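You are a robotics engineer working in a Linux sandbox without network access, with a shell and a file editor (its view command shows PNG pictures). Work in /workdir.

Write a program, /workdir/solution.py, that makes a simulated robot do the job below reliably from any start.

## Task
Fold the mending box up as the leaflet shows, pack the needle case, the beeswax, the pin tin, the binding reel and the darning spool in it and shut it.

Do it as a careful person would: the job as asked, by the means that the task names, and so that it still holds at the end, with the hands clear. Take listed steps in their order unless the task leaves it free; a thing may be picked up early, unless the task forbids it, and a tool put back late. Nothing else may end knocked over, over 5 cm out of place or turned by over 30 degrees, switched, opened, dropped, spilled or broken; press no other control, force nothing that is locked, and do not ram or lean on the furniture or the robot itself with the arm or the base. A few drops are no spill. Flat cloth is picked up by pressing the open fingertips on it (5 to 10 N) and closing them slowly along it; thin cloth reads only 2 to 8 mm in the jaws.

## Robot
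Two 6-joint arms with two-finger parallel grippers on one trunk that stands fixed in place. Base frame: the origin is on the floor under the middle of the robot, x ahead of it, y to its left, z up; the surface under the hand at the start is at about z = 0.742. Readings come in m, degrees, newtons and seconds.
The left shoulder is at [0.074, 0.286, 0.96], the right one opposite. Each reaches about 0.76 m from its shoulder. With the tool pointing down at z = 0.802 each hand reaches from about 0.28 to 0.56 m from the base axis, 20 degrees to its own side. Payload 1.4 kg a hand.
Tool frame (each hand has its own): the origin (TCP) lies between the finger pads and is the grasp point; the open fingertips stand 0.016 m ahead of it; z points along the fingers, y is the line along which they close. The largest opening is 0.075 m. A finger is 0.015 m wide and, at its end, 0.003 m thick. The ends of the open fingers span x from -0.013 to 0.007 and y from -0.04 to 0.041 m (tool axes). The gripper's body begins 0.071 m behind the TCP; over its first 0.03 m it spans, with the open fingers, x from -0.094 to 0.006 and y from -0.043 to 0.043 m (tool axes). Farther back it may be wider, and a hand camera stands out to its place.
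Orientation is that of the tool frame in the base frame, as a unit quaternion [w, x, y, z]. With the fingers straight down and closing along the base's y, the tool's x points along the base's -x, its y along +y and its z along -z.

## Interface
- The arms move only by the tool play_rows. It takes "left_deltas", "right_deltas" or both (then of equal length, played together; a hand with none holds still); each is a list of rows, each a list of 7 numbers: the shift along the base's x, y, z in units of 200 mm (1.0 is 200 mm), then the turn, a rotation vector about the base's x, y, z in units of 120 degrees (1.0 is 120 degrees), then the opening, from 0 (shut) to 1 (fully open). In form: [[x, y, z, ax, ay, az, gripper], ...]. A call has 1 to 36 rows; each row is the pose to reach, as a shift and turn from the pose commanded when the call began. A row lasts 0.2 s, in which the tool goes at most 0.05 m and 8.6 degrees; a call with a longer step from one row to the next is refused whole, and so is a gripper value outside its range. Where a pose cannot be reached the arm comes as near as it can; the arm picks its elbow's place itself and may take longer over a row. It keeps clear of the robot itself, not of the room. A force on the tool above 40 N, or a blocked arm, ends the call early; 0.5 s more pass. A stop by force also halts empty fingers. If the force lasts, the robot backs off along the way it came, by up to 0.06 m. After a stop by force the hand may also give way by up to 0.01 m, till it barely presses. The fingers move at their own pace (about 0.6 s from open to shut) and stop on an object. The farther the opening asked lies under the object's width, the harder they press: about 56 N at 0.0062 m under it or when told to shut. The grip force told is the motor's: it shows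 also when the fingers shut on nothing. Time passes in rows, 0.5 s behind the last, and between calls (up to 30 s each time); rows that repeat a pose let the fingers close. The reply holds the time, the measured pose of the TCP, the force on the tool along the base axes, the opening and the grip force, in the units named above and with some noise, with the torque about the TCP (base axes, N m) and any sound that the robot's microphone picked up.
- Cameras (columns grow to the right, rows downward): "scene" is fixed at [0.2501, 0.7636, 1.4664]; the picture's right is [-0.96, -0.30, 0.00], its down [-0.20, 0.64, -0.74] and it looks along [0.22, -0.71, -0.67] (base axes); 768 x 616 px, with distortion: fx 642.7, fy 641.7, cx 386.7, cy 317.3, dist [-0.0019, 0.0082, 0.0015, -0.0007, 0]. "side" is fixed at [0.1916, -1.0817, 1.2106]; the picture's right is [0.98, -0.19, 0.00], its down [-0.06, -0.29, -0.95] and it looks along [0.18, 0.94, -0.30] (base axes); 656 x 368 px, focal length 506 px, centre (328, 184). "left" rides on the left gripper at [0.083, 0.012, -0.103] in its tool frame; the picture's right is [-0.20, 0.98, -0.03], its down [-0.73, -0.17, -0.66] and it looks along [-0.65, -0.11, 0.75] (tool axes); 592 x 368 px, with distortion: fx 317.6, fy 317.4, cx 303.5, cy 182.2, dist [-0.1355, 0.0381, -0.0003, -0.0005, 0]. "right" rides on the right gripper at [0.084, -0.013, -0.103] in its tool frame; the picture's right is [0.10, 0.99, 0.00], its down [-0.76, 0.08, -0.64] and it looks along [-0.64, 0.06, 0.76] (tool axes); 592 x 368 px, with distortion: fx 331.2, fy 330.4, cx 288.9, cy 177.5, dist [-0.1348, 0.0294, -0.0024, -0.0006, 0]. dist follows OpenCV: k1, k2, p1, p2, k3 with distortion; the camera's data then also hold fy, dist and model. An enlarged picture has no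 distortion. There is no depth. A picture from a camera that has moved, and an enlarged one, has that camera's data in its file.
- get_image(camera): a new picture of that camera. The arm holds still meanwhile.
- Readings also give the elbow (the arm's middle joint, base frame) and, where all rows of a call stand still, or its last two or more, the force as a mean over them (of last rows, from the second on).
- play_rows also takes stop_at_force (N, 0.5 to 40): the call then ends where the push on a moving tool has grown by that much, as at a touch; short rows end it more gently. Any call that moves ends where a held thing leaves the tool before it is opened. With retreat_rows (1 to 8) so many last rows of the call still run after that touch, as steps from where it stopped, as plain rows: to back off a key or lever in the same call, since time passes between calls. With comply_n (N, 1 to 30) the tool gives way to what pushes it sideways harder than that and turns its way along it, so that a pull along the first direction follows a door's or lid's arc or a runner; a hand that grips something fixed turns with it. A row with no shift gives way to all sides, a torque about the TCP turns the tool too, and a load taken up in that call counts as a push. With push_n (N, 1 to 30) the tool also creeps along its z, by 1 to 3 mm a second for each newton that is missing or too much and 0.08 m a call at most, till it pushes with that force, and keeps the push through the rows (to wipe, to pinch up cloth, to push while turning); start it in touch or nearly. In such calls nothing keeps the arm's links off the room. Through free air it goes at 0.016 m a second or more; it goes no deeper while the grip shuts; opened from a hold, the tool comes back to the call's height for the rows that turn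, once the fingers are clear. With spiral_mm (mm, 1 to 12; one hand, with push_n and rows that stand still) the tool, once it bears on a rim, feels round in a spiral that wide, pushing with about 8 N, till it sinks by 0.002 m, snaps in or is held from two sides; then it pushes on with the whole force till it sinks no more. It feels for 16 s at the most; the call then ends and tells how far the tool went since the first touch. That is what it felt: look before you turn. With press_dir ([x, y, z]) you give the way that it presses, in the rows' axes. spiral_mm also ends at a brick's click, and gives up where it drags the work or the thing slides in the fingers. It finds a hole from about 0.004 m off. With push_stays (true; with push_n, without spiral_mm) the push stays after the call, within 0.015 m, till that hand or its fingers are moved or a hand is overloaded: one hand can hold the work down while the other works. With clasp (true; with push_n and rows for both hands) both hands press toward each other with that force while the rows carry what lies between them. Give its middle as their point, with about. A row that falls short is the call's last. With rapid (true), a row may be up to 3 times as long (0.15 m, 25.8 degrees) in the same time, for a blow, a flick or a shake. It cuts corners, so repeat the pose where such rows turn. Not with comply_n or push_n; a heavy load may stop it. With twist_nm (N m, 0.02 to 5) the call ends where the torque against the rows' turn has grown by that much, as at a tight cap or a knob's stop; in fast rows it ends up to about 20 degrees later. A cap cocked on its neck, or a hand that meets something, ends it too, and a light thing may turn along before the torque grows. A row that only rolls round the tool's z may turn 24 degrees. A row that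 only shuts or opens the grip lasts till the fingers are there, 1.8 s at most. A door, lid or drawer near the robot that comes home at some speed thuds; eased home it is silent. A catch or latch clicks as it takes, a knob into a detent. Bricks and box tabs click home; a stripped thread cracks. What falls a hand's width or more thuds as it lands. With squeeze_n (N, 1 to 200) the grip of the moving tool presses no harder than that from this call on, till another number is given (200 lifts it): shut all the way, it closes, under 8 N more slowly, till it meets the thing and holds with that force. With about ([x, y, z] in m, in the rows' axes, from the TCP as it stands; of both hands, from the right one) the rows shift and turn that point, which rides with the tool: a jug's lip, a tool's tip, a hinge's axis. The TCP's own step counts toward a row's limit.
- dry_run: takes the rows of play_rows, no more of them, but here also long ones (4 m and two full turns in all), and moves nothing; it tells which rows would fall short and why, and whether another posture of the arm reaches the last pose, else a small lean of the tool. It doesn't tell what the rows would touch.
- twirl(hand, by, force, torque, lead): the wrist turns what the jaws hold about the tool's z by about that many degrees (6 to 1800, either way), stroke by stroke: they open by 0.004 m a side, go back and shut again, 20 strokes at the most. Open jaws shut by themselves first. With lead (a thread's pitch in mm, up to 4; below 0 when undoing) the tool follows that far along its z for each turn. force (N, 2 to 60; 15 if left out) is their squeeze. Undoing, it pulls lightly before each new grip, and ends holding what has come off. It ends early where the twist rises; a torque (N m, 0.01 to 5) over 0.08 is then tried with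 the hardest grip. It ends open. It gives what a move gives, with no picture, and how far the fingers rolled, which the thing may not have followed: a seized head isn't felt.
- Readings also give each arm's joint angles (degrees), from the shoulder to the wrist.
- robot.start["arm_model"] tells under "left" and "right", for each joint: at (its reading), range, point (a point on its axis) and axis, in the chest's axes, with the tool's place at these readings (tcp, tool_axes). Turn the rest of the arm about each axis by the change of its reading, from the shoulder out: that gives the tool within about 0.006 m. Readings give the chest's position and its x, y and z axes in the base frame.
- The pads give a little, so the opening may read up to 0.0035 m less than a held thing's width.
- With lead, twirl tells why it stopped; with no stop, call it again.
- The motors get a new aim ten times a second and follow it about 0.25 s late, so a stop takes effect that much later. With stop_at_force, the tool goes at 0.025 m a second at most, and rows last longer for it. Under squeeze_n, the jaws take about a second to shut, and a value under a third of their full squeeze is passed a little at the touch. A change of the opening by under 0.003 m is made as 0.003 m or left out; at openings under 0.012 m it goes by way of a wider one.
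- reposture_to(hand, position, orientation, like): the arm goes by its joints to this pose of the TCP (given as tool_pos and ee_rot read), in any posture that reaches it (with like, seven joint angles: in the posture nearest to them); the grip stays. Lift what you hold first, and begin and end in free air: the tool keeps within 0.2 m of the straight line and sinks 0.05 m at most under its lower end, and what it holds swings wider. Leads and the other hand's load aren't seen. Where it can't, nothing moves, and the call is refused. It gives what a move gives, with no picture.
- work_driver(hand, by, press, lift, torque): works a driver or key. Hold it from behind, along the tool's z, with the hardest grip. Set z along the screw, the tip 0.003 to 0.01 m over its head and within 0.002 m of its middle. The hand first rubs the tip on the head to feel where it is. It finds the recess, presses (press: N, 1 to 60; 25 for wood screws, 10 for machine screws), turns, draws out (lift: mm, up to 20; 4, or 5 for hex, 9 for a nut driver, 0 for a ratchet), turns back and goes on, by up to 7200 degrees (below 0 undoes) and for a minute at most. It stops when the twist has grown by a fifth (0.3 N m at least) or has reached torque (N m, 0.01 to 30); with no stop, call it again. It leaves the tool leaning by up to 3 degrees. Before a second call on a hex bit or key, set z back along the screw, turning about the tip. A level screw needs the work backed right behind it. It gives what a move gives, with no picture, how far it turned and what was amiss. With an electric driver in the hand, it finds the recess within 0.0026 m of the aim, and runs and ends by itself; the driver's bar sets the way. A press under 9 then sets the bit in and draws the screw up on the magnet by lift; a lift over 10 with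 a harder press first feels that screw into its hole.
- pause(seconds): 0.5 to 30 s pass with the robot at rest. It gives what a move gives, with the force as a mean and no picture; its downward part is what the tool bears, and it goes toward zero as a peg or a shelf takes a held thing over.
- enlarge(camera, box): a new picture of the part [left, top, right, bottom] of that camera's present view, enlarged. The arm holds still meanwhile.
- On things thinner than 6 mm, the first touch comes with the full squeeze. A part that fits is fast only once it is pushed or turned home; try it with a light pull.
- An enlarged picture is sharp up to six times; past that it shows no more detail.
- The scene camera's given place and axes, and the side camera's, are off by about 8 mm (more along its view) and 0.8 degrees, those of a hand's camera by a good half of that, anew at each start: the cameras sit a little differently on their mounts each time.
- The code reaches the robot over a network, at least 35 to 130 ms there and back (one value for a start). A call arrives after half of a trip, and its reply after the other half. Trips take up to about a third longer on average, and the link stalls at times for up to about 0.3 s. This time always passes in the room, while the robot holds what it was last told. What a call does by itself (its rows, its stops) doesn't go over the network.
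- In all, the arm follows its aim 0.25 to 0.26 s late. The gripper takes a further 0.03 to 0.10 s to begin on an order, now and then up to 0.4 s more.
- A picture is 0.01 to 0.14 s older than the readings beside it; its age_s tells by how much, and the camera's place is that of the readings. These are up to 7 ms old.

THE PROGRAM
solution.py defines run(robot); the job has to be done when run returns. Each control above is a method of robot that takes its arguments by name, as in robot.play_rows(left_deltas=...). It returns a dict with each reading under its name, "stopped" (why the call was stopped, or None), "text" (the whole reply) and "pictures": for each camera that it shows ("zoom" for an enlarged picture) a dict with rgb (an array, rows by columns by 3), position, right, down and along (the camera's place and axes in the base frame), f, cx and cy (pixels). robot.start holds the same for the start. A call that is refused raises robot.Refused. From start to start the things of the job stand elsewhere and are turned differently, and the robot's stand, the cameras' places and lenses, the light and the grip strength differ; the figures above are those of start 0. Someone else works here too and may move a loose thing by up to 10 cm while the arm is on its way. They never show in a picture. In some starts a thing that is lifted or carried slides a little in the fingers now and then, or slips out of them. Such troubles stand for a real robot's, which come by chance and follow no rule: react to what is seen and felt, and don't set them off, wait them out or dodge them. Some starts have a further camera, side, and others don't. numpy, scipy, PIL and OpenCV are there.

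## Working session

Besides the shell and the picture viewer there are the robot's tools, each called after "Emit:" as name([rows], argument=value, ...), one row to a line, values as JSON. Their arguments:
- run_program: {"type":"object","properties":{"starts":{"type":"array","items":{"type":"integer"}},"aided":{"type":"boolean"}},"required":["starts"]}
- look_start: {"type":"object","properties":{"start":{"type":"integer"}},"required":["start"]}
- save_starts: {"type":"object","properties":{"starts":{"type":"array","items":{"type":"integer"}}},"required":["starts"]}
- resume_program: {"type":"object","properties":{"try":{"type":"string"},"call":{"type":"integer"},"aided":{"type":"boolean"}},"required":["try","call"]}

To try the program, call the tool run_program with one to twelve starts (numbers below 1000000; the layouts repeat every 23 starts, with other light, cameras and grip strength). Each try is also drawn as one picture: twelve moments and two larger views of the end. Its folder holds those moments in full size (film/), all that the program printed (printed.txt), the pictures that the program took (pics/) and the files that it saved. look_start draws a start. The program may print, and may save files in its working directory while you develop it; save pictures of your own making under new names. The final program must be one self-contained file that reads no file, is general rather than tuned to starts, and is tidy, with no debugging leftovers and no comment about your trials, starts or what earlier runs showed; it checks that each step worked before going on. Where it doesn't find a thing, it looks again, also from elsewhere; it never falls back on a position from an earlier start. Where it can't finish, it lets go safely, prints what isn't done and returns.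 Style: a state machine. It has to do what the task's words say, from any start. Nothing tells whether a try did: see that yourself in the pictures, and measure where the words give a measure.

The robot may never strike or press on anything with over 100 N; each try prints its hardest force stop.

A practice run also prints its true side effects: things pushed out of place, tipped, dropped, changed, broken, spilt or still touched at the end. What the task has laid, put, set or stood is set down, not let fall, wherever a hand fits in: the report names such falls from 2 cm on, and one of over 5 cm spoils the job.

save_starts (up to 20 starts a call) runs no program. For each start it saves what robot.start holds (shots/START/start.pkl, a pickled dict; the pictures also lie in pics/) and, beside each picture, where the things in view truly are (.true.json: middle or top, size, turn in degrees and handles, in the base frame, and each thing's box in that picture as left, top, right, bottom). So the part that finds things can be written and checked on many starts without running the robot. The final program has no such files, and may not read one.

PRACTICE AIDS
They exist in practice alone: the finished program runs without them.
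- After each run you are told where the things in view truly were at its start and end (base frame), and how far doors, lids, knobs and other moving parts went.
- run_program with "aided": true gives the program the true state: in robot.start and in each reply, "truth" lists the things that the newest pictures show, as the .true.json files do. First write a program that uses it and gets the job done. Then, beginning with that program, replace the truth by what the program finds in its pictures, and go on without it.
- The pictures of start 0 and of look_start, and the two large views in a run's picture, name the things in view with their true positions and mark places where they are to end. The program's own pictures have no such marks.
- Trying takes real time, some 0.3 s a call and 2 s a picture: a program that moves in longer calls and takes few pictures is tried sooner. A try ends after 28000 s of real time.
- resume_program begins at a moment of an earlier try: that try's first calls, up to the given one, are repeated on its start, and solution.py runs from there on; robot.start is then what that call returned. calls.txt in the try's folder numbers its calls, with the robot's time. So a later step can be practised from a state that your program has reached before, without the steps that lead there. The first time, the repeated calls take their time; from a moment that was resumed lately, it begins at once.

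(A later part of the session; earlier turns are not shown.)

View /workdir/pics/m.png

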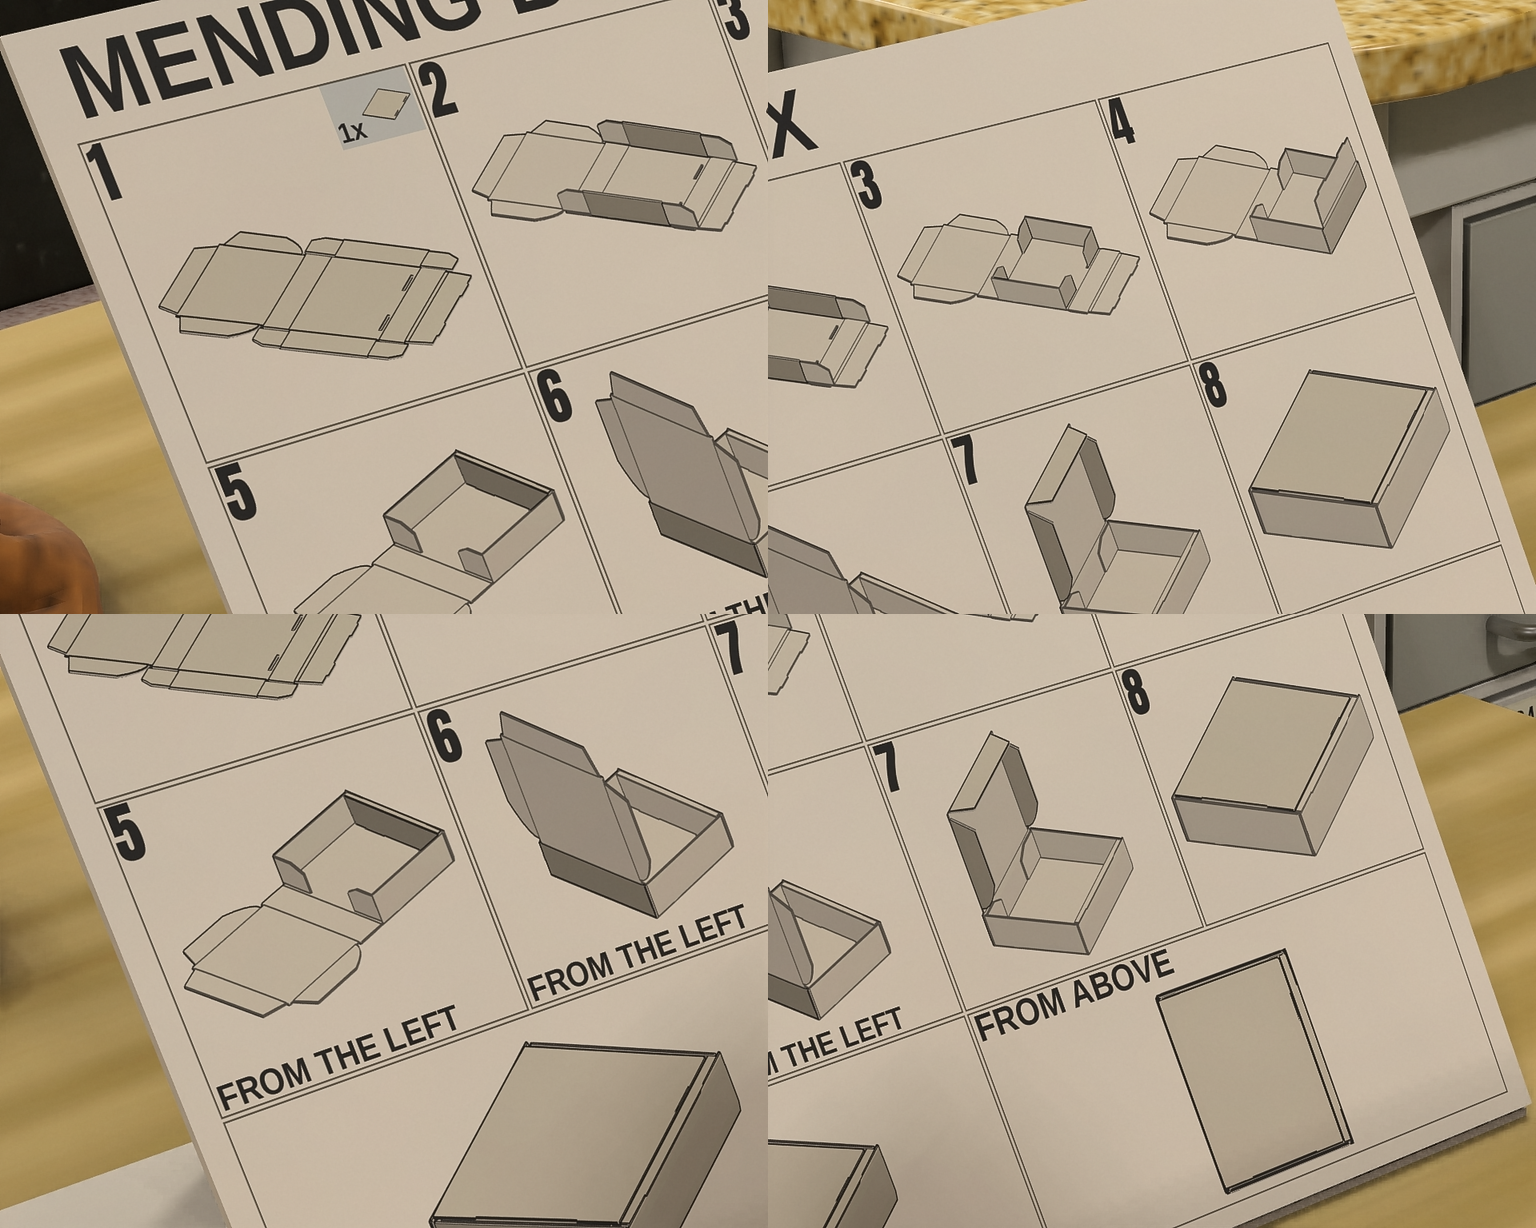

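View /workdir/pics/m2.png

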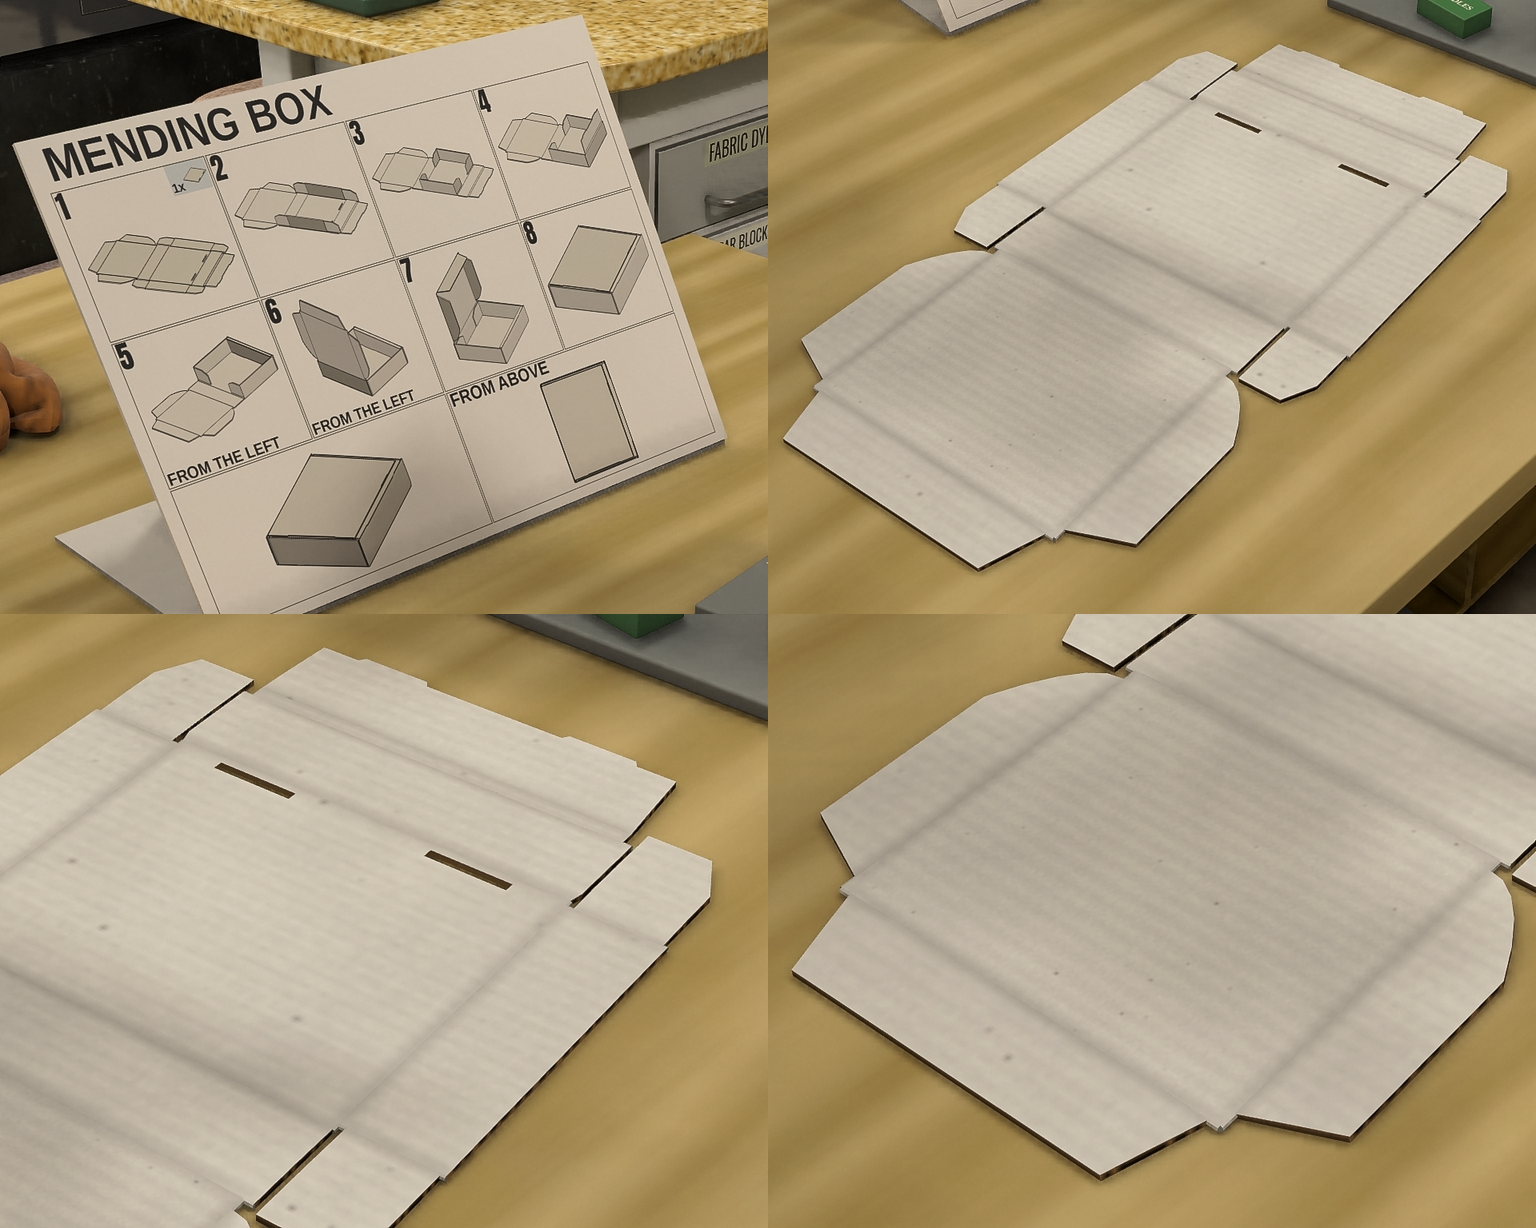

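```bash
cd /workdir && cat > tr.py <<'E'
import json,glob,pickle,numpy as np
def truth(s):
    d={}
    for f in glob.glob(f'shots/{s}/pics/*.true.json'):
        for t in json.load(open(f))['things']: d[t['name']]=t
    return d
if __name__=='__main__':
  for s in range(23):
    d=truth(s); b=d['mending box']; st=pickle.load(open(f'shots/{s}/start.pkl','rb'))
    print(s,b['centre'],b['size'],b['yaw'],d.get('mending box inside',{}).get('size'),'board',d['notions board']['centre'],d['notions board']['yaw'],'cam',st['pictures']['scene']['position'],'side' in st['pictures'] and st['pictures']['side']['position'])
  names=set()
  for s in range(23): names|=set(truth(s))
  print(names)
  for n in sorted(names):
    if n.startswith('mending box ') and 'inside' not in n:
      print(n)
      k=0
      for s in range(23):
        d=truth(s); b=d['mending box']
        if n not in d: continue
        a=np.radians(b['yaw']); R=np.array([[np.cos(a),np.sin(a)],[-np.sin(a),np.cos(a)]])
        L=lambda p: np.round(R@(np.array(p[:2])-b['centre'][:2])*1000).tolist()
        t=d[n]
        print('   ',s,b['size'],L(t['centre']),'piv',L(t['pivot']),'h',[L(h) for h in t.get('handles',[])],t['shut_open'],t['now'])
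        k+=1
        if k>=2: break
E
python3 tr.py
```

```text
0 [0.393, 0.149, 0.744] [0.183, 0.153, 0.003] -24.0 [0.156, 0.116] board [0.524, -0.178, 0.747] -101.0 cam [0.2501 0.7636 1.4664] [ 0.1916 -1.0817  1.2106]
1 [0.425, 0.214, 0.738] [0.183, 0.153, 0.003] -47.0 [0.156, 0.116] board [0.459, -0.215, 0.741] 142.0 cam [0.2991 0.8735 1.3699] [0.5127 1.6249 1.5725]Traceback (most recent call last):
  File "/workdir/tr.py", line 10, in <module>
    print(s,b['centre'],b['size'],b['yaw'],d.get('mending box inside',{}).get('size'),'board',d['notions board']['centre'],d['notions board']['yaw'],'cam',st['pictures']['scene']['position'],'side' in st['pictures'] and st['pictures']['side']['position'])
                                                                                              ~^^^^^^^^^^^^^^^^^
KeyError: 'notions board'
```

```bash
cd /workdir && sed -i "s/d\['notions board'\]\['centre'\],d\['notions board'\]\['yaw'\]/d.get('notions board',{}).get('centre'),d.get('notions board',{}).get('yaw')/" tr.py && python3 tr.py; python3 -c "
from PIL import Image
ims=[Image.open(f'shots/{i}/pics/000_scene.png') for i in range(12,23)]
W=Image.new('RGB',(4*512,3*410))
for i,im in enumerate(ims):
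    im=im.copy(); im.thumbnail((512,410)); W.paste(im,((i%4)*512,(i//4)*410))
W.save('pics/m.png')
"
```

```text
0 [0.393, 0.149, 0.744] [0.183, 0.153, 0.003] -24.0 [0.156, 0.116] board [0.524, -0.178, 0.747] -101.0 cam [0.2501 0.7636 1.4664] [ 0.1916 -1.0817  1.2106]
1 [0.425, 0.214, 0.738] [0.183, 0.153, 0.003] -47.0 [0.156, 0.116] board [0.459, -0.215, 0.741] 142.0 cam [0.2991 0.8735 1.3699] [0.5127 1.6249 1.5725]
2 [0.414, 0.161, 0.747] [0.183, 0.153, 0.003] -82.0 [0.156, 0.116] board None None cam [ 0.2144 -0.8792  1.8976] [0.2773 0.9169 1.2055]
3 [0.521, 0.168, 0.736] [0.183, 0.153, 0.003] 2.0 [0.156, 0.116] board [0.486, -0.16, 0.739] 91.0 cam [0.0353 0.7487 1.327 ] [ 0.0454 -1.0233  1.1192]
4 [0.367, 0.273, 0.735] [0.183, 0.153, 0.003] 1.0 [0.156, 0.116] board [0.332, -0.057, 0.738] -95.0 cam [0.1468 0.9161 1.3535] [-0.1433  1.6587  1.4047]
5 [0.474, 0.218, 0.745] [0.183, 0.153, 0.003] 27.0 [0.156, 0.116] board None None cam [ 0.5542 -0.486   1.7127] [ 0.4592 -0.8887  1.1083]
6 [0.344, 0.243, 0.74] [0.183, 0.153, 0.003] -102.0 [0.156, 0.116] board [0.458, -0.152, 0.743] -99.0 cam [ 0.276  -0.5758  1.3451] [0.1913 0.8657 1.073 ]
7 [0.267, 0.282, 0.731] [0.183, 0.153, 0.003] -81.0 [0.156, 0.116] board None None cam [0.9845 0.5899 1.4642] [-0.7527  1.8648  1.5953]
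8 [0.408, 0.129, 0.736] [0.183, 0.153, 0.003] -64.0 [0.156, 0.116] board None None cam [0.3676 0.6327 1.5162] [0.1578 1.4497 1.5451]
9 [0.411, 0.292, 0.735] [0.183, 0.153, 0.003] 23.0 [0.156, 0.116] board None None cam [ 1.1758 -0.1211  1.5688] [-0.1327  1.275   1.1184]
10 [0.317, 0.232, 0.734] [0.183, 0.153, 0.003] -84.0 [0.156, 0.116] board [0.49, -0.047, 0.737] 91.0 cam [0.4312 0.676  1.5656] [0.5209 1.2654 1.2836]
11 [0.456, 0.195, 0.739] [0.183, 0.153, 0.003] 23.0 [0.156, 0.116] board [0.468, -0.171, 0.742] -122.0 cam [0.1671 0.8158 1.3844] [-0.4328  1.398   1.4285]
12 [0.426, 0.171, 0.733] [0.183, 0.153, 0.003] 3.0 [0.156, 0.116] board [0.553, -0.228, 0.737] -8.0 cam [0.2689 0.7551 1.4396] [ 0.0479 -0.7059  1.0433]
13 [0.473, 0.153, 0.747] [0.183, 0.153, 0.003] 33.0 [0.156, 0.116] board [0.459, -0.164, 0.75] -94.0 cam [0.5037 0.7066 1.6012] [0.0643 1.5019 1.6356]
14 [0.38, 0.154, 0.745] [0.183, 0.153, 0.003] -36.0 [0.156, 0.116] board [0.432, -0.185, 0.748] 160.0 cam [0.3822 0.7804 1.4559] [0.1812 1.6213 1.395 ]
15 [0.429, 0.131, 0.738] [0.183, 0.153, 0.003] -84.0 [0.156, 0.116] board [0.486, -0.185, 0.741] 50.0 cam [0.4546 1.0156 1.5116] [ 0.0771 -0.7081  1.0762]
16 [0.405, 0.317, 0.732] [0.183, 0.153, 0.003] 12.0 [0.156, 0.116] board None None cam [ 0.3079 -0.4632  1.7111] [-0.0064  0.8885  1.3053]
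17 [0.341, 0.143, 0.747] [0.183, 0.153, 0.003] -96.0 [0.156, 0.116] board None None cam [0.2376 0.6329 1.435 ] [ 0.7815 -0.8678  1.2274]
18 [0.409, 0.192, 0.742] [0.183, 0.153, 0.003] -49.0 [0.156, 0.116] board None None cam [0.3586 0.7718 1.479 ] [-0.1059  1.0916  1.2703]
19 [0.388, 0.129, 0.747] [0.183, 0.153, 0.003] -101.0 [0.156, 0.116] board [0.518, -0.185, 0.749] 60.0 cam [0.1218 0.9703 1.5248] [ 0.1303 -0.7513  1.0596]
20 [0.35, 0.143, 0.74] [0.183, 0.153, 0.003] -74.0 [0.156, 0.116] board None None cam [0.766  0.5026 1.6177] [-0.106   1.035   1.4108]
21 [0.307, 0.326, 0.74] [0.183, 0.153, 0.003] -86.0 [0.156, 0.116] board None None cam [ 1.1695 -0.0362  1.4262] [0.2247 0.8919 1.2591]
22 [0.345, 0.325, 0.742] [0.183, 0.153, 0.003] -40.0 [0.156, 0.116] board None None cam [0.1607 1.1473 1.7721] [-0.1307  1.3514  1.1235]
{'darning spool', 'mending box left front ear', 'mending box wall top', 'mending box left back ear', 'binding reel', 'mending box right lid wing', 'mending box lid', 'mending box inside', 'mending box left side', 'mending box right side', 'mending box', 'mending box right front ear', 'mending box inner wall', 'mending box left lid wing', 'notions board', 'beeswax', 'mending box front wall', 'needle case', 'pin tin', 'mending box back wall', 'mending box right back ear'}
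mending box back wall
    1 [0.183, 0.153, 0.003] [0.0, 98.0] piv [0.0, 76.0] h [] [90.0, 0.0] -0.0
    2 [0.183, 0.153, 0.003] [-0.0, 98.0] piv [-0.0, 77.0] h [] [90.0, 0.0] -0.0
mending box front wall
    0 [0.183, 0.153, 0.003] [1.0, -98.0] piv [1.0, -76.0] h [] [90.0, 0.0] -0.0
    1 [0.183, 0.153, 0.003] [-0.0, -98.0] piv [-0.0, -76.0] h [] [90.0, 0.0] -0.0
mending box inner wall
    0 [0.183, 0.153, 0.003] [1.0, -148.0] piv [2.0, -126.0] h [[2.0, -161.0]] [90.0, 0.0] 0.0
    1 [0.183, 0.153, 0.003] [0.0, -148.0] piv [0.0, -126.0] h [[1.0, -161.0]] [90.0, 0.0] 0.0
mending box left back ear
    0 [0.183, 0.153, 0.003] [-113.0, 96.0] piv [-114.0, 72.0] h [[-105.0, 114.0]] [90.0, 0.0] 0.0
    3 [0.183, 0.153, 0.003] [-114.0, 97.0] piv [-115.0, 73.0] h [[-105.0, 116.0]] [90.0, 0.0] 0.0
mending box left front ear
    0 [0.183, 0.153, 0.003] [-112.0, -101.0] piv [-113.0, -74.0] h [[-103.0, -123.0]] [90.0, 0.0] -0.0
    1 [0.183, 0.153, 0.003] [-113.0, -100.0] piv [-113.0, -73.0] h [[-104.0, -120.0]] [90.0, 0.0] -0.0
mending box left lid wing
    3 [0.183, 0.153, 0.003] [-104.0, 194.0] piv [-88.0, 191.0] h [[-116.0, 203.0]] [90.0, 0.0] 0.0
    5 [0.183, 0.153, 0.003] [-105.0, 193.0] piv [-88.0, 190.0] h [[-116.0, 203.0]] [90.0, 0.0] 0.0
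mending box left side
    0 [0.183, 0.153, 0.003] [-112.0, -1.0] piv [-91.0, -1.0] h [] [90.0, 0.0] 0.0
    1 [0.183, 0.153, 0.003] [-113.0, 0.0] piv [-91.0, 0.0] h [] [90.0, 0.0] 0.0
mending box lid
    5 [0.183, 0.153, 0.003] [-2.0, 191.0] piv [-1.0, 119.0] h [] [90.0, 0.0] 0.0
    6 [0.183, 0.153, 0.003] [0.0, 191.0] piv [0.0, 120.0] h [] [90.0, 0.0] 0.0
mending box right back ear
    2 [0.183, 0.153, 0.003] [113.0, 98.0] piv [113.0, 74.0] h [[108.0, 116.0]] [90.0, 0.0] 0.0
    6 [0.183, 0.153, 0.003] [113.0, 98.0] piv [113.0, 72.0] h [[108.0, 115.0]] [90.0, 0.0] 0.0
mending box right front ear
    0 [0.183, 0.153, 0.003] [114.0, -99.0] piv [114.0, -73.0] h [[111.0, -120.0]] [90.0, 0.0] -0.0
    1 [0.183, 0.153, 0.003] [113.0, -100.0] piv [114.0, -73.0] h [[108.0, -121.0]] [90.0, 0.0] -0.0
mending box right lid wing
    7 [0.183, 0.153, 0.003] [103.0, 193.0] piv [87.0, 191.0] h [[114.0, 203.0]] [90.0, 0.0] 0.0
mending box right side
    0 [0.183, 0.153, 0.003] [114.0, 0.0] piv [92.0, 0.0] h [] [90.0, 0.0] 0.0
    1 [0.183, 0.153, 0.003] [113.0, -0.0] piv [92.0, 0.0] h [] [90.0, 0.0] 0.0
mending box wall top
    0 [0.183, 0.153, 0.003] [1.0, -123.0] piv [1.0, -120.0] h [] [90.0, 0.0] -0.0
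    1 [0.183, 0.153, 0.003] [0.0, -123.0] piv [1.0, -120.0] h [] [90.0, 0.0] -0.0
```

View /workdir/pics/m.png

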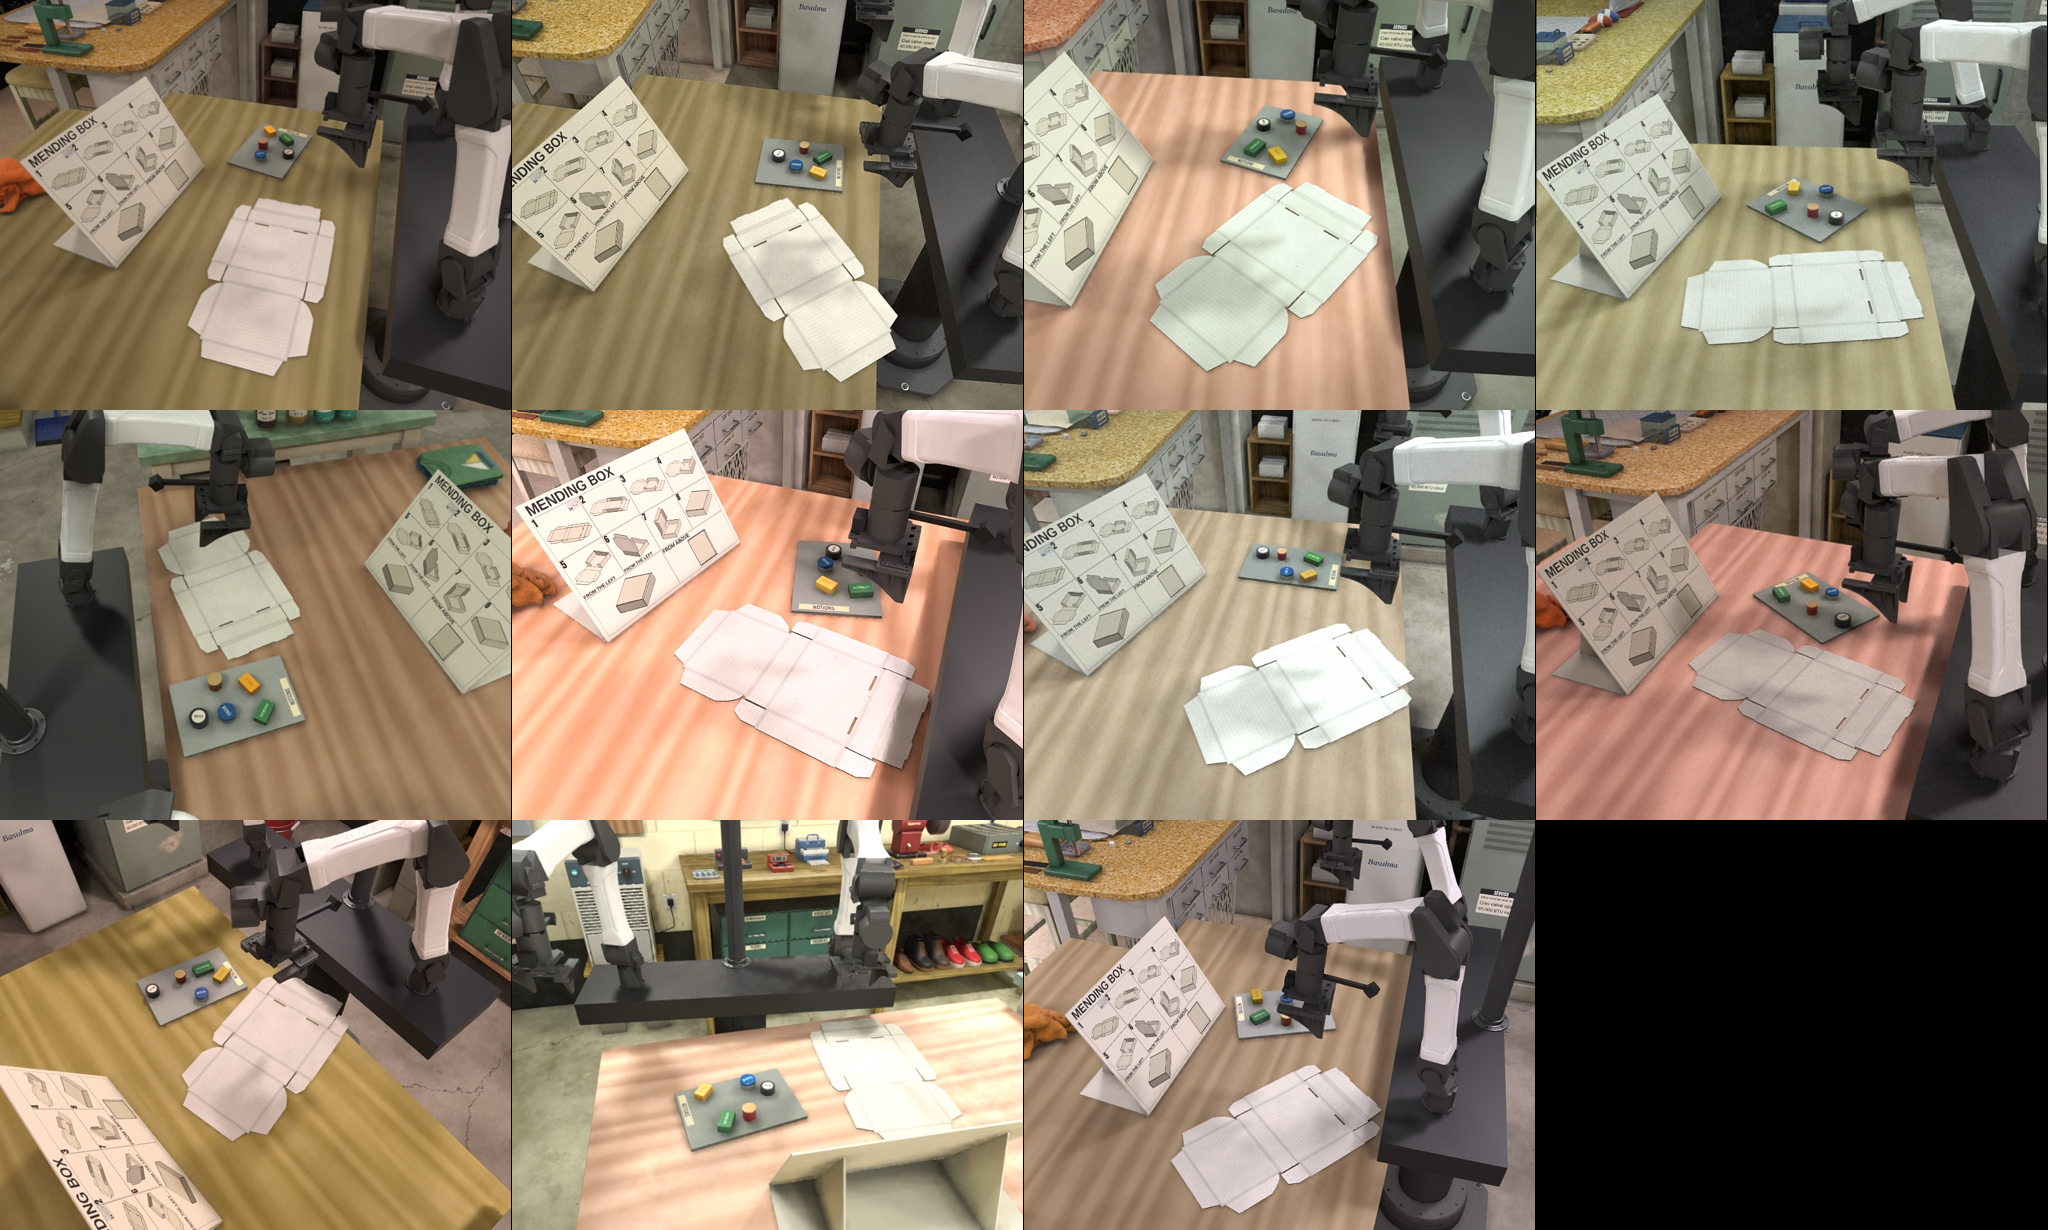

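```bash
cd /workdir && python3 -c "
import numpy,scipy,cv2,PIL;print(numpy.__version__,scipy.__version__,cv2.__version__,PIL.__version__)
try:
    import matplotlib; print('mpl')
except Exception as e: print(e)
"; which gcc g++ git; df -h /workdir | tail -1
python3 - <<'E'
import pickle
for s in range(23):
    st=pickle.load(open(f'/workdir/shots/{s}/start.pkl','rb'))
    print(s,st['left_tool_pos'],st['left_joint angles'],st['right_tool_pos'],st['right_joint angles'],st['chest position'], [ (c,round(p['f'])) for c,p in st['pictures'].items()])
E
cat > solution.py <<'E'
import json, numpy as np, time
def run(robot):
    t=time.time()
    r=robot.play_rows(left_deltas=[[0.1*i,0.1*i,-0.1*i,0,0,0,1] for i in range(1,6)])
    print(time.time()-t, r['text'], list(r), list(r['pictures']))
    r=robot.play_rows(left_deltas=[[0,0,0,0,0,0,1]]*3)
    print(time.time()-t, r['text'], r.get('truth'))
    r=robot.dry_run(left_deltas=[[3,0,0,0,0,0,1]])
    print(r)
    r=robot.get_image(camera='scene')
    print(time.time()-t, r['text'], list(r))
    r=robot.get_image(camera='left')
    r=robot.enlarge(camera='left',box=[0,0,592,368])
    print(time.time()-t, r['text'], list(r), {k:(v.shape if k=='rgb' else v) for k,v in r['pictures']['zoom'].items()})
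    r=robot.play_rows(left_deltas=[[0,0,-0.05*i,0,0,0,0] for i in range(1,14)], stop_at_force=8)
    print(time.time()-t, r['text'], r['stopped'])
    r=robot.get_image(camera='left')
    r=robot.get_image(camera='side')
    r=robot.get_image(camera='scene')
    r=robot.pause(seconds=1)
    print(time.time()-t, r['text'], r['stopped'])
E
```

```text
2.3.5 1.16.1 4.12.0 12.3.0
No module named 'matplotlib'
/dev/vda        252G  1.5G   80G   2% /
0 [0.271, 0.0353, 0.9565] [46.1, 20.9, 0.0, 85.0, 73.8, 90.1, 46.0] [0.3594, -0.2737, 0.9556] [4.3, 16.3, 0.0, 91.4, 72.6, 89.8, 4.3] [-0.0, -0.0001, 0.9599] [('scene', 643), ('right', 331), ('left', 318), ('side', 506)]
1 [0.2647, 0.0632, 0.9721] [43.4, 15.5, 0.0, 88.7, 75.7, 89.6, 43.3] [0.3286, -0.219, 0.9501] [14.3, 11.3, 0.0, 98.9, 69.6, 89.7, 14.5] [0.0002, 0.0, 0.96] [('scene', 699), ('right', 307), ('left', 349), ('side', 506)]
2 [0.3092, 0.1272, 0.9586] [30.7, 14.9, 0.0, 92.5, 72.4, 90.3, 30.6] [0.2598, -0.4667, 0.9899] [-34.0, 4.6, 0.0, 97.5, 77.4, 90.7, -33.9] [-0.0, -0.0, 0.96] [('scene', 838), ('right', 367), ('left', 330), ('side', 506)]
3 [0.2509, 0.1089, 1.0188] [39.2, 7.3, 0.0, 88.0, 84.7, 90.1, 39.2] [0.3576, -0.1676, 0.9477] [21.1, 21.0, 0.0, 87.0, 71.9, 89.7, 21.1] [-0.0001, 0.0001, 0.96] [('scene', 755), ('right', 385), ('left', 347), ('side', 506)]
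4 [0.3757, 0.202, 0.9468] [15.3, 22.5, 0.0, 85.0, 72.4, 90.2, 15.3] [0.3264, -0.0706, 0.9466] [36.5, 25.5, 0.0, 80.7, 73.6, 90.2, 36.4] [-0.0001, -0.0001, 0.96] [('scene', 613), ('right', 367), ('left', 355), ('side', 506)]
5 [0.2539, 0.1022, 1.0099] [39.9, 8.5, 0.0, 88.7, 82.9, 90.3, 39.8] [0.2659, -0.4577, 0.9565] [-31.9, 5.1, 0.0, 104.6, 70.0, 90.7, -31.8] [-0.0, -0.0, 0.96] [('scene', 720), ('right', 366), ('left', 368), ('side', 506)]
6 [0.3849, 0.2097, 0.9513] [13.8, 23.7, 0.0, 82.3, 73.6, 90.1, 13.8] [0.3769, -0.1951, 0.9503] [16.2, 23.9, 0.0, 82.5, 74.4, 89.9, 16.3] [0.0001, -0.0, 0.9601] [('scene', 854), ('right', 338), ('left', 362), ('side', 450)]
7 [0.3109, 0.2404, 0.9431] [11.4, 6.8, 0.0, 105.7, 67.4, 89.8, 11.1] [0.3656, -0.4653, 0.9417] [-25.1, 25.4, 0.0, 82.1, 72.1, 90.7, -24.8] [-0.0, 0.0, 0.9601] [('scene', 704), ('right', 371), ('left', 363), ('side', 506)]
8 [0.3225, 0.0869, 0.9472] [34.9, 22.6, 0.0, 84.9, 72.5, 90.2, 34.7] [0.2935, -0.5629, 0.9469] [-43.2, 24.3, 0.0, 82.4, 72.8, 90.5, -43.0] [0.0, 0.0001, 0.9601] [('scene', 645), ('right', 337), ('left', 338), ('side', 506)]
9 [0.3052, 0.1352, 1.0182] [29.5, 14.0, 0.0, 80.2, 85.7, 89.6, 29.5] [0.2594, -0.466, 0.9692] [-33.9, 4.6, 0.0, 102.3, 72.8, 90.6, -33.9] [-0.0001, -0.0002, 0.9601] [('scene', 642), ('right', 353), ('left', 384), ('side', 506)]
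10 [0.298, 0.1517, 0.9927] [27.8, 10.3, 0.0, 90.5, 79.3, 90.2, 27.8] [0.3571, -0.1655, 0.9446] [21.6, 22.0, 0.0, 86.4, 72.5, 90.1, 21.8] [-0.0, -0.0002, 0.9599] [('scene', 695), ('right', 329), ('left', 336), ('side', 506)]
11 [0.3216, 0.0836, 0.9516] [35.2, 23.1, 0.0, 83.2, 74.0, 89.8, 35.1] [0.2514, -0.478, 1.0242] [-36.9, 5.2, 0.0, 89.1, 85.2, 90.3, -37.0] [-0.0, -0.0002, 0.9602] [('scene', 727), ('right', 318), ('left', 359), ('side', 506)]
12 [0.2638, 0.0677, 0.9909] [43.0, 14.7, 0.0, 85.4, 79.7, 89.7, 42.9] [0.2995, -0.257, 1.0002] [8.5, 3.3, 0.0, 96.7, 80.0, 89.8, 8.6] [-0.0, 0.0001, 0.9601] [('scene', 571), ('right', 351), ('left', 354), ('side', 506)]
13 [0.2652, 0.0612, 0.9591] [43.7, 16.1, 0.0, 90.9, 73.0, 89.8, 43.5] [0.2458, -0.4828, 0.9907] [-38.2, 4.2, 0.0, 97.8, 77.4, 90.5, -38.1] [0.0, 0.0, 0.9599] [('scene', 634), ('right', 340), ('left', 342), ('side', 506)]
14 [0.2625, 0.0737, 0.9925] [42.4, 13.7, 0.0, 86.4, 79.8, 89.7, 42.3] [0.3177, -0.2337, 1.0269] [12.2, 9.0, 0.0, 84.2, 86.9, 89.7, 12.3] [0.0, -0.0, 0.9601] [('scene', 709), ('right', 310), ('left', 359), ('side', 506)]
15 [0.2623, 0.0722, 0.9989] [42.6, 14.0, 0.0, 84.5, 81.4, 89.6, 42.4] [0.3688, -0.2948, 0.9501] [0.8, 18.0, 0.0, 90.5, 71.6, 89.8, 0.3] [0.0, 0.0001, 0.9601] [('scene', 838), ('right', 327), ('left', 362), ('side', 506)]
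16 [0.3474, 0.3353, 0.9707] [-5.7, 13.4, 0.0, 91.7, 74.9, 90.6, -6.0] [0.3891, -0.4211, 0.9421] [-17.7, 26.5, 0.0, 80.4, 72.5, 90.6, -17.7] [-0.0001, -0.0, 0.96] [('scene', 739), ('right', 357), ('left', 351), ('side', 405)]
17 [0.2666, 0.0507, 0.9584] [44.9, 18.5, 0.0, 88.0, 74.1, 90.1, 44.7] [0.239, -0.4884, 0.9894] [-39.8, 3.7, 0.0, 98.6, 77.0, 90.7, -39.8] [0.0001, -0.0001, 0.96] [('scene', 669), ('right', 327), ('left', 373), ('side', 506)]
18 [0.3164, 0.1029, 0.9543] [33.2, 19.4, 0.0, 87.7, 72.9, 89.7, 33.0] [0.31, -0.5419, 0.9553] [-39.2, 23.8, 0.0, 81.4, 74.4, 90.5, -39.2] [-0.0001, -0.0002, 0.96] [('scene', 633), ('right', 312), ('left', 398), ('side', 506)]
19 [0.2668, 0.0582, 0.9593] [43.8, 16.6, 0.0, 90.3, 72.9, 89.7, 43.8] [0.3441, -0.1956, 0.9585] [17.6, 15.8, 0.0, 91.4, 72.7, 89.9, 17.8] [-0.0001, 0.0, 0.96] [('scene', 854), ('right', 347), ('left', 375), ('side', 506)]
20 [0.3137, 0.1155, 0.9511] [31.9, 17.3, 0.0, 91.1, 71.5, 90.3, 31.9] [0.2533, -0.4723, 0.9843] [-35.6, 4.3, 0.0, 99.2, 76.2, 90.7, -35.5] [0.0001, 0.0001, 0.96] [('scene', 614), ('right', 365), ('left', 318), ('side', 506)]
21 [0.2906, 0.266, 0.9518] [6.9, 1.6, 0.0, 109.5, 69.2, 89.8, 7.1] [0.298, -0.4073, 0.9803] [-20.5, 6.0, 0.0, 98.2, 75.3, 90.7, -20.2] [0.0, -0.0, 0.9601] [('scene', 646), ('right', 320), ('left', 318), ('side', 460)]
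22 [0.3261, 0.2203, 0.9533] [14.6, 11.7, 0.0, 97.9, 71.4, 90.3, 14.6] [0.3719, -0.4555, 0.9507] [-23.3, 25.5, 0.0, 79.9, 73.9, 90.7, -23.3] [-0.0, -0.0002, 0.9601] [('scene', 854), ('right', 347), ('left', 320), ('side', 506)]which: no gcc in (/usr/local/sbin:/usr/local/bin:/usr/sbin:/usr/bin:/sbin:/bin)
which: no g++ in (/usr/local/sbin:/usr/local/bin:/usr/sbin:/usr/bin:/sbin:/bin)
which: no git in (/usr/local/sbin:/usr/local/bin:/usr/sbin:/usr/bin:/sbin:/bin)
```

Emit:
run_program(starts=[12], aided=true)

```text
start 12: the program ran to its end; ended at 10 s after 11 calls; force stops 0; side effects: none; picture: runs/004_start12/film.png
truly, at the start (base frame, m): mending box middle [0.426, 0.171, 0.733], turned 3.0 degrees; needle case middle [0.516, -0.272, 0.751], turned -38.0 degrees; mending box inside top [0.426, 0.172, 0.735], turned 3.0 degrees; beeswax middle [0.582, -0.306, 0.751], turned -44.0 degrees; pin tin middle [0.568, -0.16, 0.752], turned -144.0 degrees; binding reel middle [0.49, -0.198, 0.751], turned -115.0 degrees; darning spool middle [0.578, -0.217, 0.757], turned -13.0 degrees; mending box left front ear middle [0.318, 0.065, 0.733], turned to -0.0 degrees (shut 90.0, open 0.0); mending box left side middle [0.313, 0.166, 0.733], turned to 0.0 degrees (shut 90.0, open 0.0); mending box front wall middle [0.43, 0.073, 0.733], turned to -0.0 degrees (shut 90.0, open 0.0); mending box wall top middle [0.432, 0.048, 0.733], turned to -0.0 degrees (shut 90.0, open 0.0); mending box inner wall middle [0.433, 0.023, 0.733], turned to 0.0 degrees (shut 90.0, open 0.0); mending box left back ear middle [0.309, 0.263, 0.733], turned to 0.0 degrees (shut 90.0, open 0.0); mending box back wall middle [0.422, 0.269, 0.733], turned to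 -0.0 degrees (shut 90.0, open 0.0); notions board middle [0.553, -0.228, 0.737], turned -8.0 degrees; mending box right front ear middle [0.543, 0.076, 0.733], turned to -0.0 degrees (shut 90.0, open 0.0)
truly, at the end (base frame, m): mending box middle [0.426, 0.171, 0.733], turned 3.0 degrees; needle case middle [0.516, -0.272, 0.751], turned -38.0 degrees; mending box inside top [0.426, 0.172, 0.735], turned 3.0 degrees; beeswax middle [0.582, -0.306, 0.751], turned -44.0 degrees; pin tin middle [0.568, -0.16, 0.752], turned -144.0 degrees; binding reel middle [0.49, -0.198, 0.751], turned -115.0 degrees; darning spool middle [0.578, -0.217, 0.757], turned -13.0 degrees; mending box left side middle [0.313, 0.166, 0.733], turned to 0.0 degrees (shut 90.0, open 0.0); mending box left back ear middle [0.309, 0.263, 0.733], turned to 0.0 degrees (shut 90.0, open 0.0); mending box back wall middle [0.422, 0.269, 0.733], turned to -0.0 degrees (shut 90.0, open 0.0); mending box left front ear middle [0.318, 0.065, 0.733], turned to -0.0 degrees (shut 90.0, open 0.0); mending box front wall middle [0.43, 0.073, 0.733], turned to -0.0 degrees (shut 90.0, open 0.0); mending box wall top middle [0.432, 0.048, 0.733], turned to -0.0 degrees (shut 90.0, open 0.0); mending box inner wall middle [0.433, 0.023, 0.733], turned to 0.0 degrees (shut 90.0, open 0.0); mending box right side middle [0.539, 0.176, 0.733], turned to 0.0 degrees (shut 90.0, open 0.0); mending box left lid wing middle [0.314, 0.36, 0.733], turned to 0.0 degrees (shut 90.0, open 0.0)
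truly, parts that move: mending box left front ear turns from 90 (shut) to 0 (open) degrees: -0 at the start, -0 to -0 on the way, -0 at the end; mending box left side turns from 90 (shut) to 0 (open) degrees: 0 at the start, 0 to 0 on the way, 0 at the end; mending box front wall turns from 90 (shut) to 0 (open) degrees: -0 at the start, -0 to -0 on the way, -0 at the end; mending box wall top turns from 90 (shut) to 0 (open) degrees: -0 at the start, -0 to -0 on the way, -0 at the end; mending box inner wall turns from 90 (shut) to 0 (open) degrees: 0 at the start, 0 to 0 on the way, 0 at the end; mending box left back ear turns from 90 (shut) to 0 (open) degrees: 0 at the start, 0 to 0 on the way, 0 at the end; mending box back wall turns from 90 (shut) to 0 (open) degrees: -0 at the start, -0 to -0 on the way, -0 at the end; mending box right front ear turns from 90 (shut) to 0 (open) degrees: -0 at the start, -0 to -0 on the way, -0 at the end
': 'mending box right side', 'centre': [0.539, 0.176, 0.733], 'moves': 'turns', 'axis': [0.05, -1.0, 0.0], 'pivot': [0.517, 0.175, 0.733], 'now': 0.0, 'shut_open': [90.0, 0.0]}, {'name': 'mending box left lid wing', 'centre': [0.314, 0.36, 0.733], 'handles': [[0.303, 0.369, 0.733]], 'moves': 'turns', 'axis': [-0.05, 1.0, 0.0], 'pivot': [0.33, 0.358, 0.733], 'now': 0.0, 'shut_open': [90.0, 0.0]}], 'pictures': {}}
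2.7803633213043213 taken ['stopped', 'text', 'taken', 'truth', 'pictures']
3.420755624771118 0.84 times; it has an f, cx and cy of its own ['stopped', 'text', '0.84 times; it has an f, cx and cy of its own', 'truth', 'pictures'] {'position': array([0.2815, 0.1792, 0.9946]), 'right': array([0.1308, 0.9895, 0.0617]), 'down': array([ 0.769 , -0.1405,  0.6237]), 'along': array([ 0.6258, -0.0342, -0.7793]), 'f': 297.9, 'cx': 307.2, 'cy': 182.2, 'age_s': 0.07, 'rgb': (373, 592, 3)}
7.158780097961426 clock: 8.7
left_tool_pos: [0.3645, 0.1678, 0.7646]
left_ee_rot: [0.002, 0.003, 1.0, -0.004]
left_contact_force: [0.4, -0.2, -1.4]
left_ft_torque: [0.03, 0.01, -0.03]
left_grip_width: 0.0
left_grasp_force: 38.6
left_joint angles: [20.6, 37.4, 0.0, 107.2, 35.1, 89.6, 20.3]
left_elbow: [0.2292, 0.236, 1.1701]
right_tool_pos: [0.2996, -0.257, 1.0002]
right_ee_rot: [0.0, 0.002, 1.0, 0.002]
right_contact_force: [-1.7, -0.4, 1.1]
right_ft_torque: [-0.02, 0.01, 0.0]
right_grip_width: 0.0749
right_grasp_force: 0.1
right_joint angles: [8.5, 3.3, 0.0, 96.7, 80.0, 89.8, 8.6]
right_elbow: [0.0948, -0.2951, 1.224]
left joints allow a turn about the tool's z of: [140.0, -100.0]
chest position: [-0.0, 0.0001, 0.9601]
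chest axes: [[1.0, 0.0, 0.0], [0.0, 1.0, 0.0], [0.0, 0.0, 1.0]] None
9.924425840377808 clock: 10.3
left_tool_pos: [0.3647, 0.1683, 0.7647]
left_ee_rot: [0.002, 0.002, 1.0, -0.004]
left_contact_force: [0.2, 0.0, 0.8]
left_mean force: [0.26, -0.1, 0.24]
left_ft_torque: [0.07, 0.0, -0.01]
left_grip_width: 0.0
left_grasp_force: 37.6
left_joint angles: [20.6, 37.4, 0.0, 107.2, 35.1, 89.6, 20.3]
left_elbow: [0.229, 0.237, 1.17]
right_tool_pos: [0.2996, -0.257, 1.0002]
right_ee_rot: [0.0, 0.002, 1.0, 0.002]
right_contact_force: [0.5, -0.1, -0.2]
right_mean force: [0.16, -0.11, -0.04]
right_ft_torque: [0.0, -0.02, -0.02]
right_grip_width: 0.0749
right_grasp_force: 0.1
right_joint angles: [8.5, 3.3, 0.0, 96.7, 80.0, 89.8, 8.6]
right_elbow: [0.0948, -0.2951, 1.224]
chest position: [-0.0, 0.0001, 0.9601]
chest axes: [[1.0, 0.0, 0.0], [0.0, 1.0, 0.0], [0.0, 0.0, 1.0]] None
```

```bash
cd /workdir && cut -c1-400 runs/004_start12/printed.txt | grep -v '^right\|^chest' | head -40; cat runs/004_start12/calls.txt; ls runs/004_start12/pics; cat > mont.py <<'E'
import sys
from PIL import Image, ImageDraw
# usage: mont.py out cols width files...
out,cols,w=sys.argv[1],int(sys.argv[2]),int(sys.argv[3]); fs=sys.argv[4:]
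ims=[Image.open(f).convert('RGB') for f in fs]
ims=[i.resize((w,int(i.height*w/i.width)),Image.LANCZOS) for i in ims]
rows=[ims[i:i+cols] for i in range(0,len(ims),cols)]
W=Image.new('RGB',(cols*w,sum(max(i.height for i in r) for r in rows)))
y=0;k=0
for r in rows:
    for j,i in enumerate(r):
        ImageDraw.Draw(i).text((3,3),fs[k].split('/')[-1],fill=(255,255,0)); k+=1
        W.paste(i,(j*w,y))
    y+=max(i.height for i in r)
W.save(out)
E
python3 mont.py pics/m.png 2 700 runs/004_start12/pics/00[1-9]*.png runs/004_start12/pics/01*.png
```

```text
1.158276081085205 clock: 1.6
left_tool_pos: [0.3648, 0.1699, 0.8914]
left_ee_rot: [0.001, 0.0, 1.0, 0.0]
left_contact_force: [-4.0, 1.4, 0.9]
left_ft_torque: [0.07, 0.01, 0.06]
left_grip_width: 0.0749
left_grasp_force: 0.1
left_joint angles: [20.4, 24.4, 0.0, 95.2, 60.3, 90.0, 20.4]
left_elbow: [0.1809, 0.255, 1.201]
left joints allow a turn about the tool's z of: [140.0, -100.0]
1.8914129734039307 clock: 2.7
left_tool_pos: [0.3645, 0.1697, 0.8916]
left_ee_rot: [0.001, 0.0, 1.0, 0.0]
left_contact_force: [-0.7, -0.2, -0.1]
left_mean force: [-1.19, 0.25, -0.13]
left_ft_torque: [0.04, 0.05, 0.0]
left_grip_width: 0.0749
left_grasp_force: 0.1
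left_joint angles: [20.5, 24.3, 0.0, 95.2, 60.4, 90.0, 20.5]
left_elbow: [0.1809, 0.255, 1.201]
left joints allow a turn about the tool's z of: [140.0, -100.0]
{'stopped': None, 'text': 'left hand would fall short: row 1 (row 1: joint 4 at its end (1 is at the shoulder); short by 0.461 m and 0.0 degrees; no clear posture reaches the last pose from here)', 'left hand would fall short': 'row 1 (row 1: joint 4 at its end (1 is at the shoulder); short by 0.461 m and 0.0 degrees; no clear posture reaches the last pose from here)', 'truth': [{'name': 'mending 
2.7803633213043213 taken ['stopped', 'text', 'taken', 'truth', 'pictures']
3.420755624771118 0.84 times; it has an f, cx and cy of its own ['stopped', 'text', '0.84 times; it has an f, cx and cy of its own', 'truth', 'pictures'] {'position': array([0.2815, 0.1792, 0.9946]), 'right': array([0.1308, 0.9895, 0.0617]), 'down': array([ 0.769 , -0.1405,  0.6237]), 'along': array([ 0.6258, -0.0342, -0.7793]), 'f': 297.9, 'cx': 307.2, 'cy': 182.2, 'age_s': 0.07, 'rgb': (373, 592
7.158780097961426 clock: 8.7
left_tool_pos: [0.3645, 0.1678, 0.7646]
left_ee_rot: [0.002, 0.003, 1.0, -0.004]
left_contact_force: [0.4, -0.2, -1.4]
left_ft_torque: [0.03, 0.01, -0.03]
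left_grip_width: 0.0
left_grasp_force: 38.6
left_joint angles: [20.6, 37.4, 0.0, 107.2, 35.1, 89.6, 20.3]
left_elbow: [0.2292, 0.236, 1.1701]
left joints allow a turn about the tool's z of: [140.0, -100.0]
9.924425840377808 clock: 10.3
left_tool_pos: [0.3647, 0.1683, 0.7647]
left_ee_rot: [0.002, 0.002, 1.0, -0.004]
left_contact_force: [0.2, 0.0, 0.8]
left_mean force: [0.26, -0.1, 0.24]
left_ft_torque: [0.07, 0.0, -0.01]
1 1.6 s play_rows
2 2.7 s play_rows
3 2.8 s dry_run
4 2.8 s get_image
5 2.9 s get_image
6 2.9 s enlarge
7 8.7 s play_rows
8 8.7 s get_image
9 8.8 s get_image
10 8.8 s get_image
11 10.3 s pause
000_left.json
000_left.png
000_right.json
000_right.png
000_scene.json
000_scene.png
000_side.json
000_side.png
004_scene.json
004_scene.png
005_left.json
005_left.png
006_zoom.json
006_zoom.png
009_left.json
009_left.png
010_side.json
010_side.png
011_scene.json
011_scene.png
```

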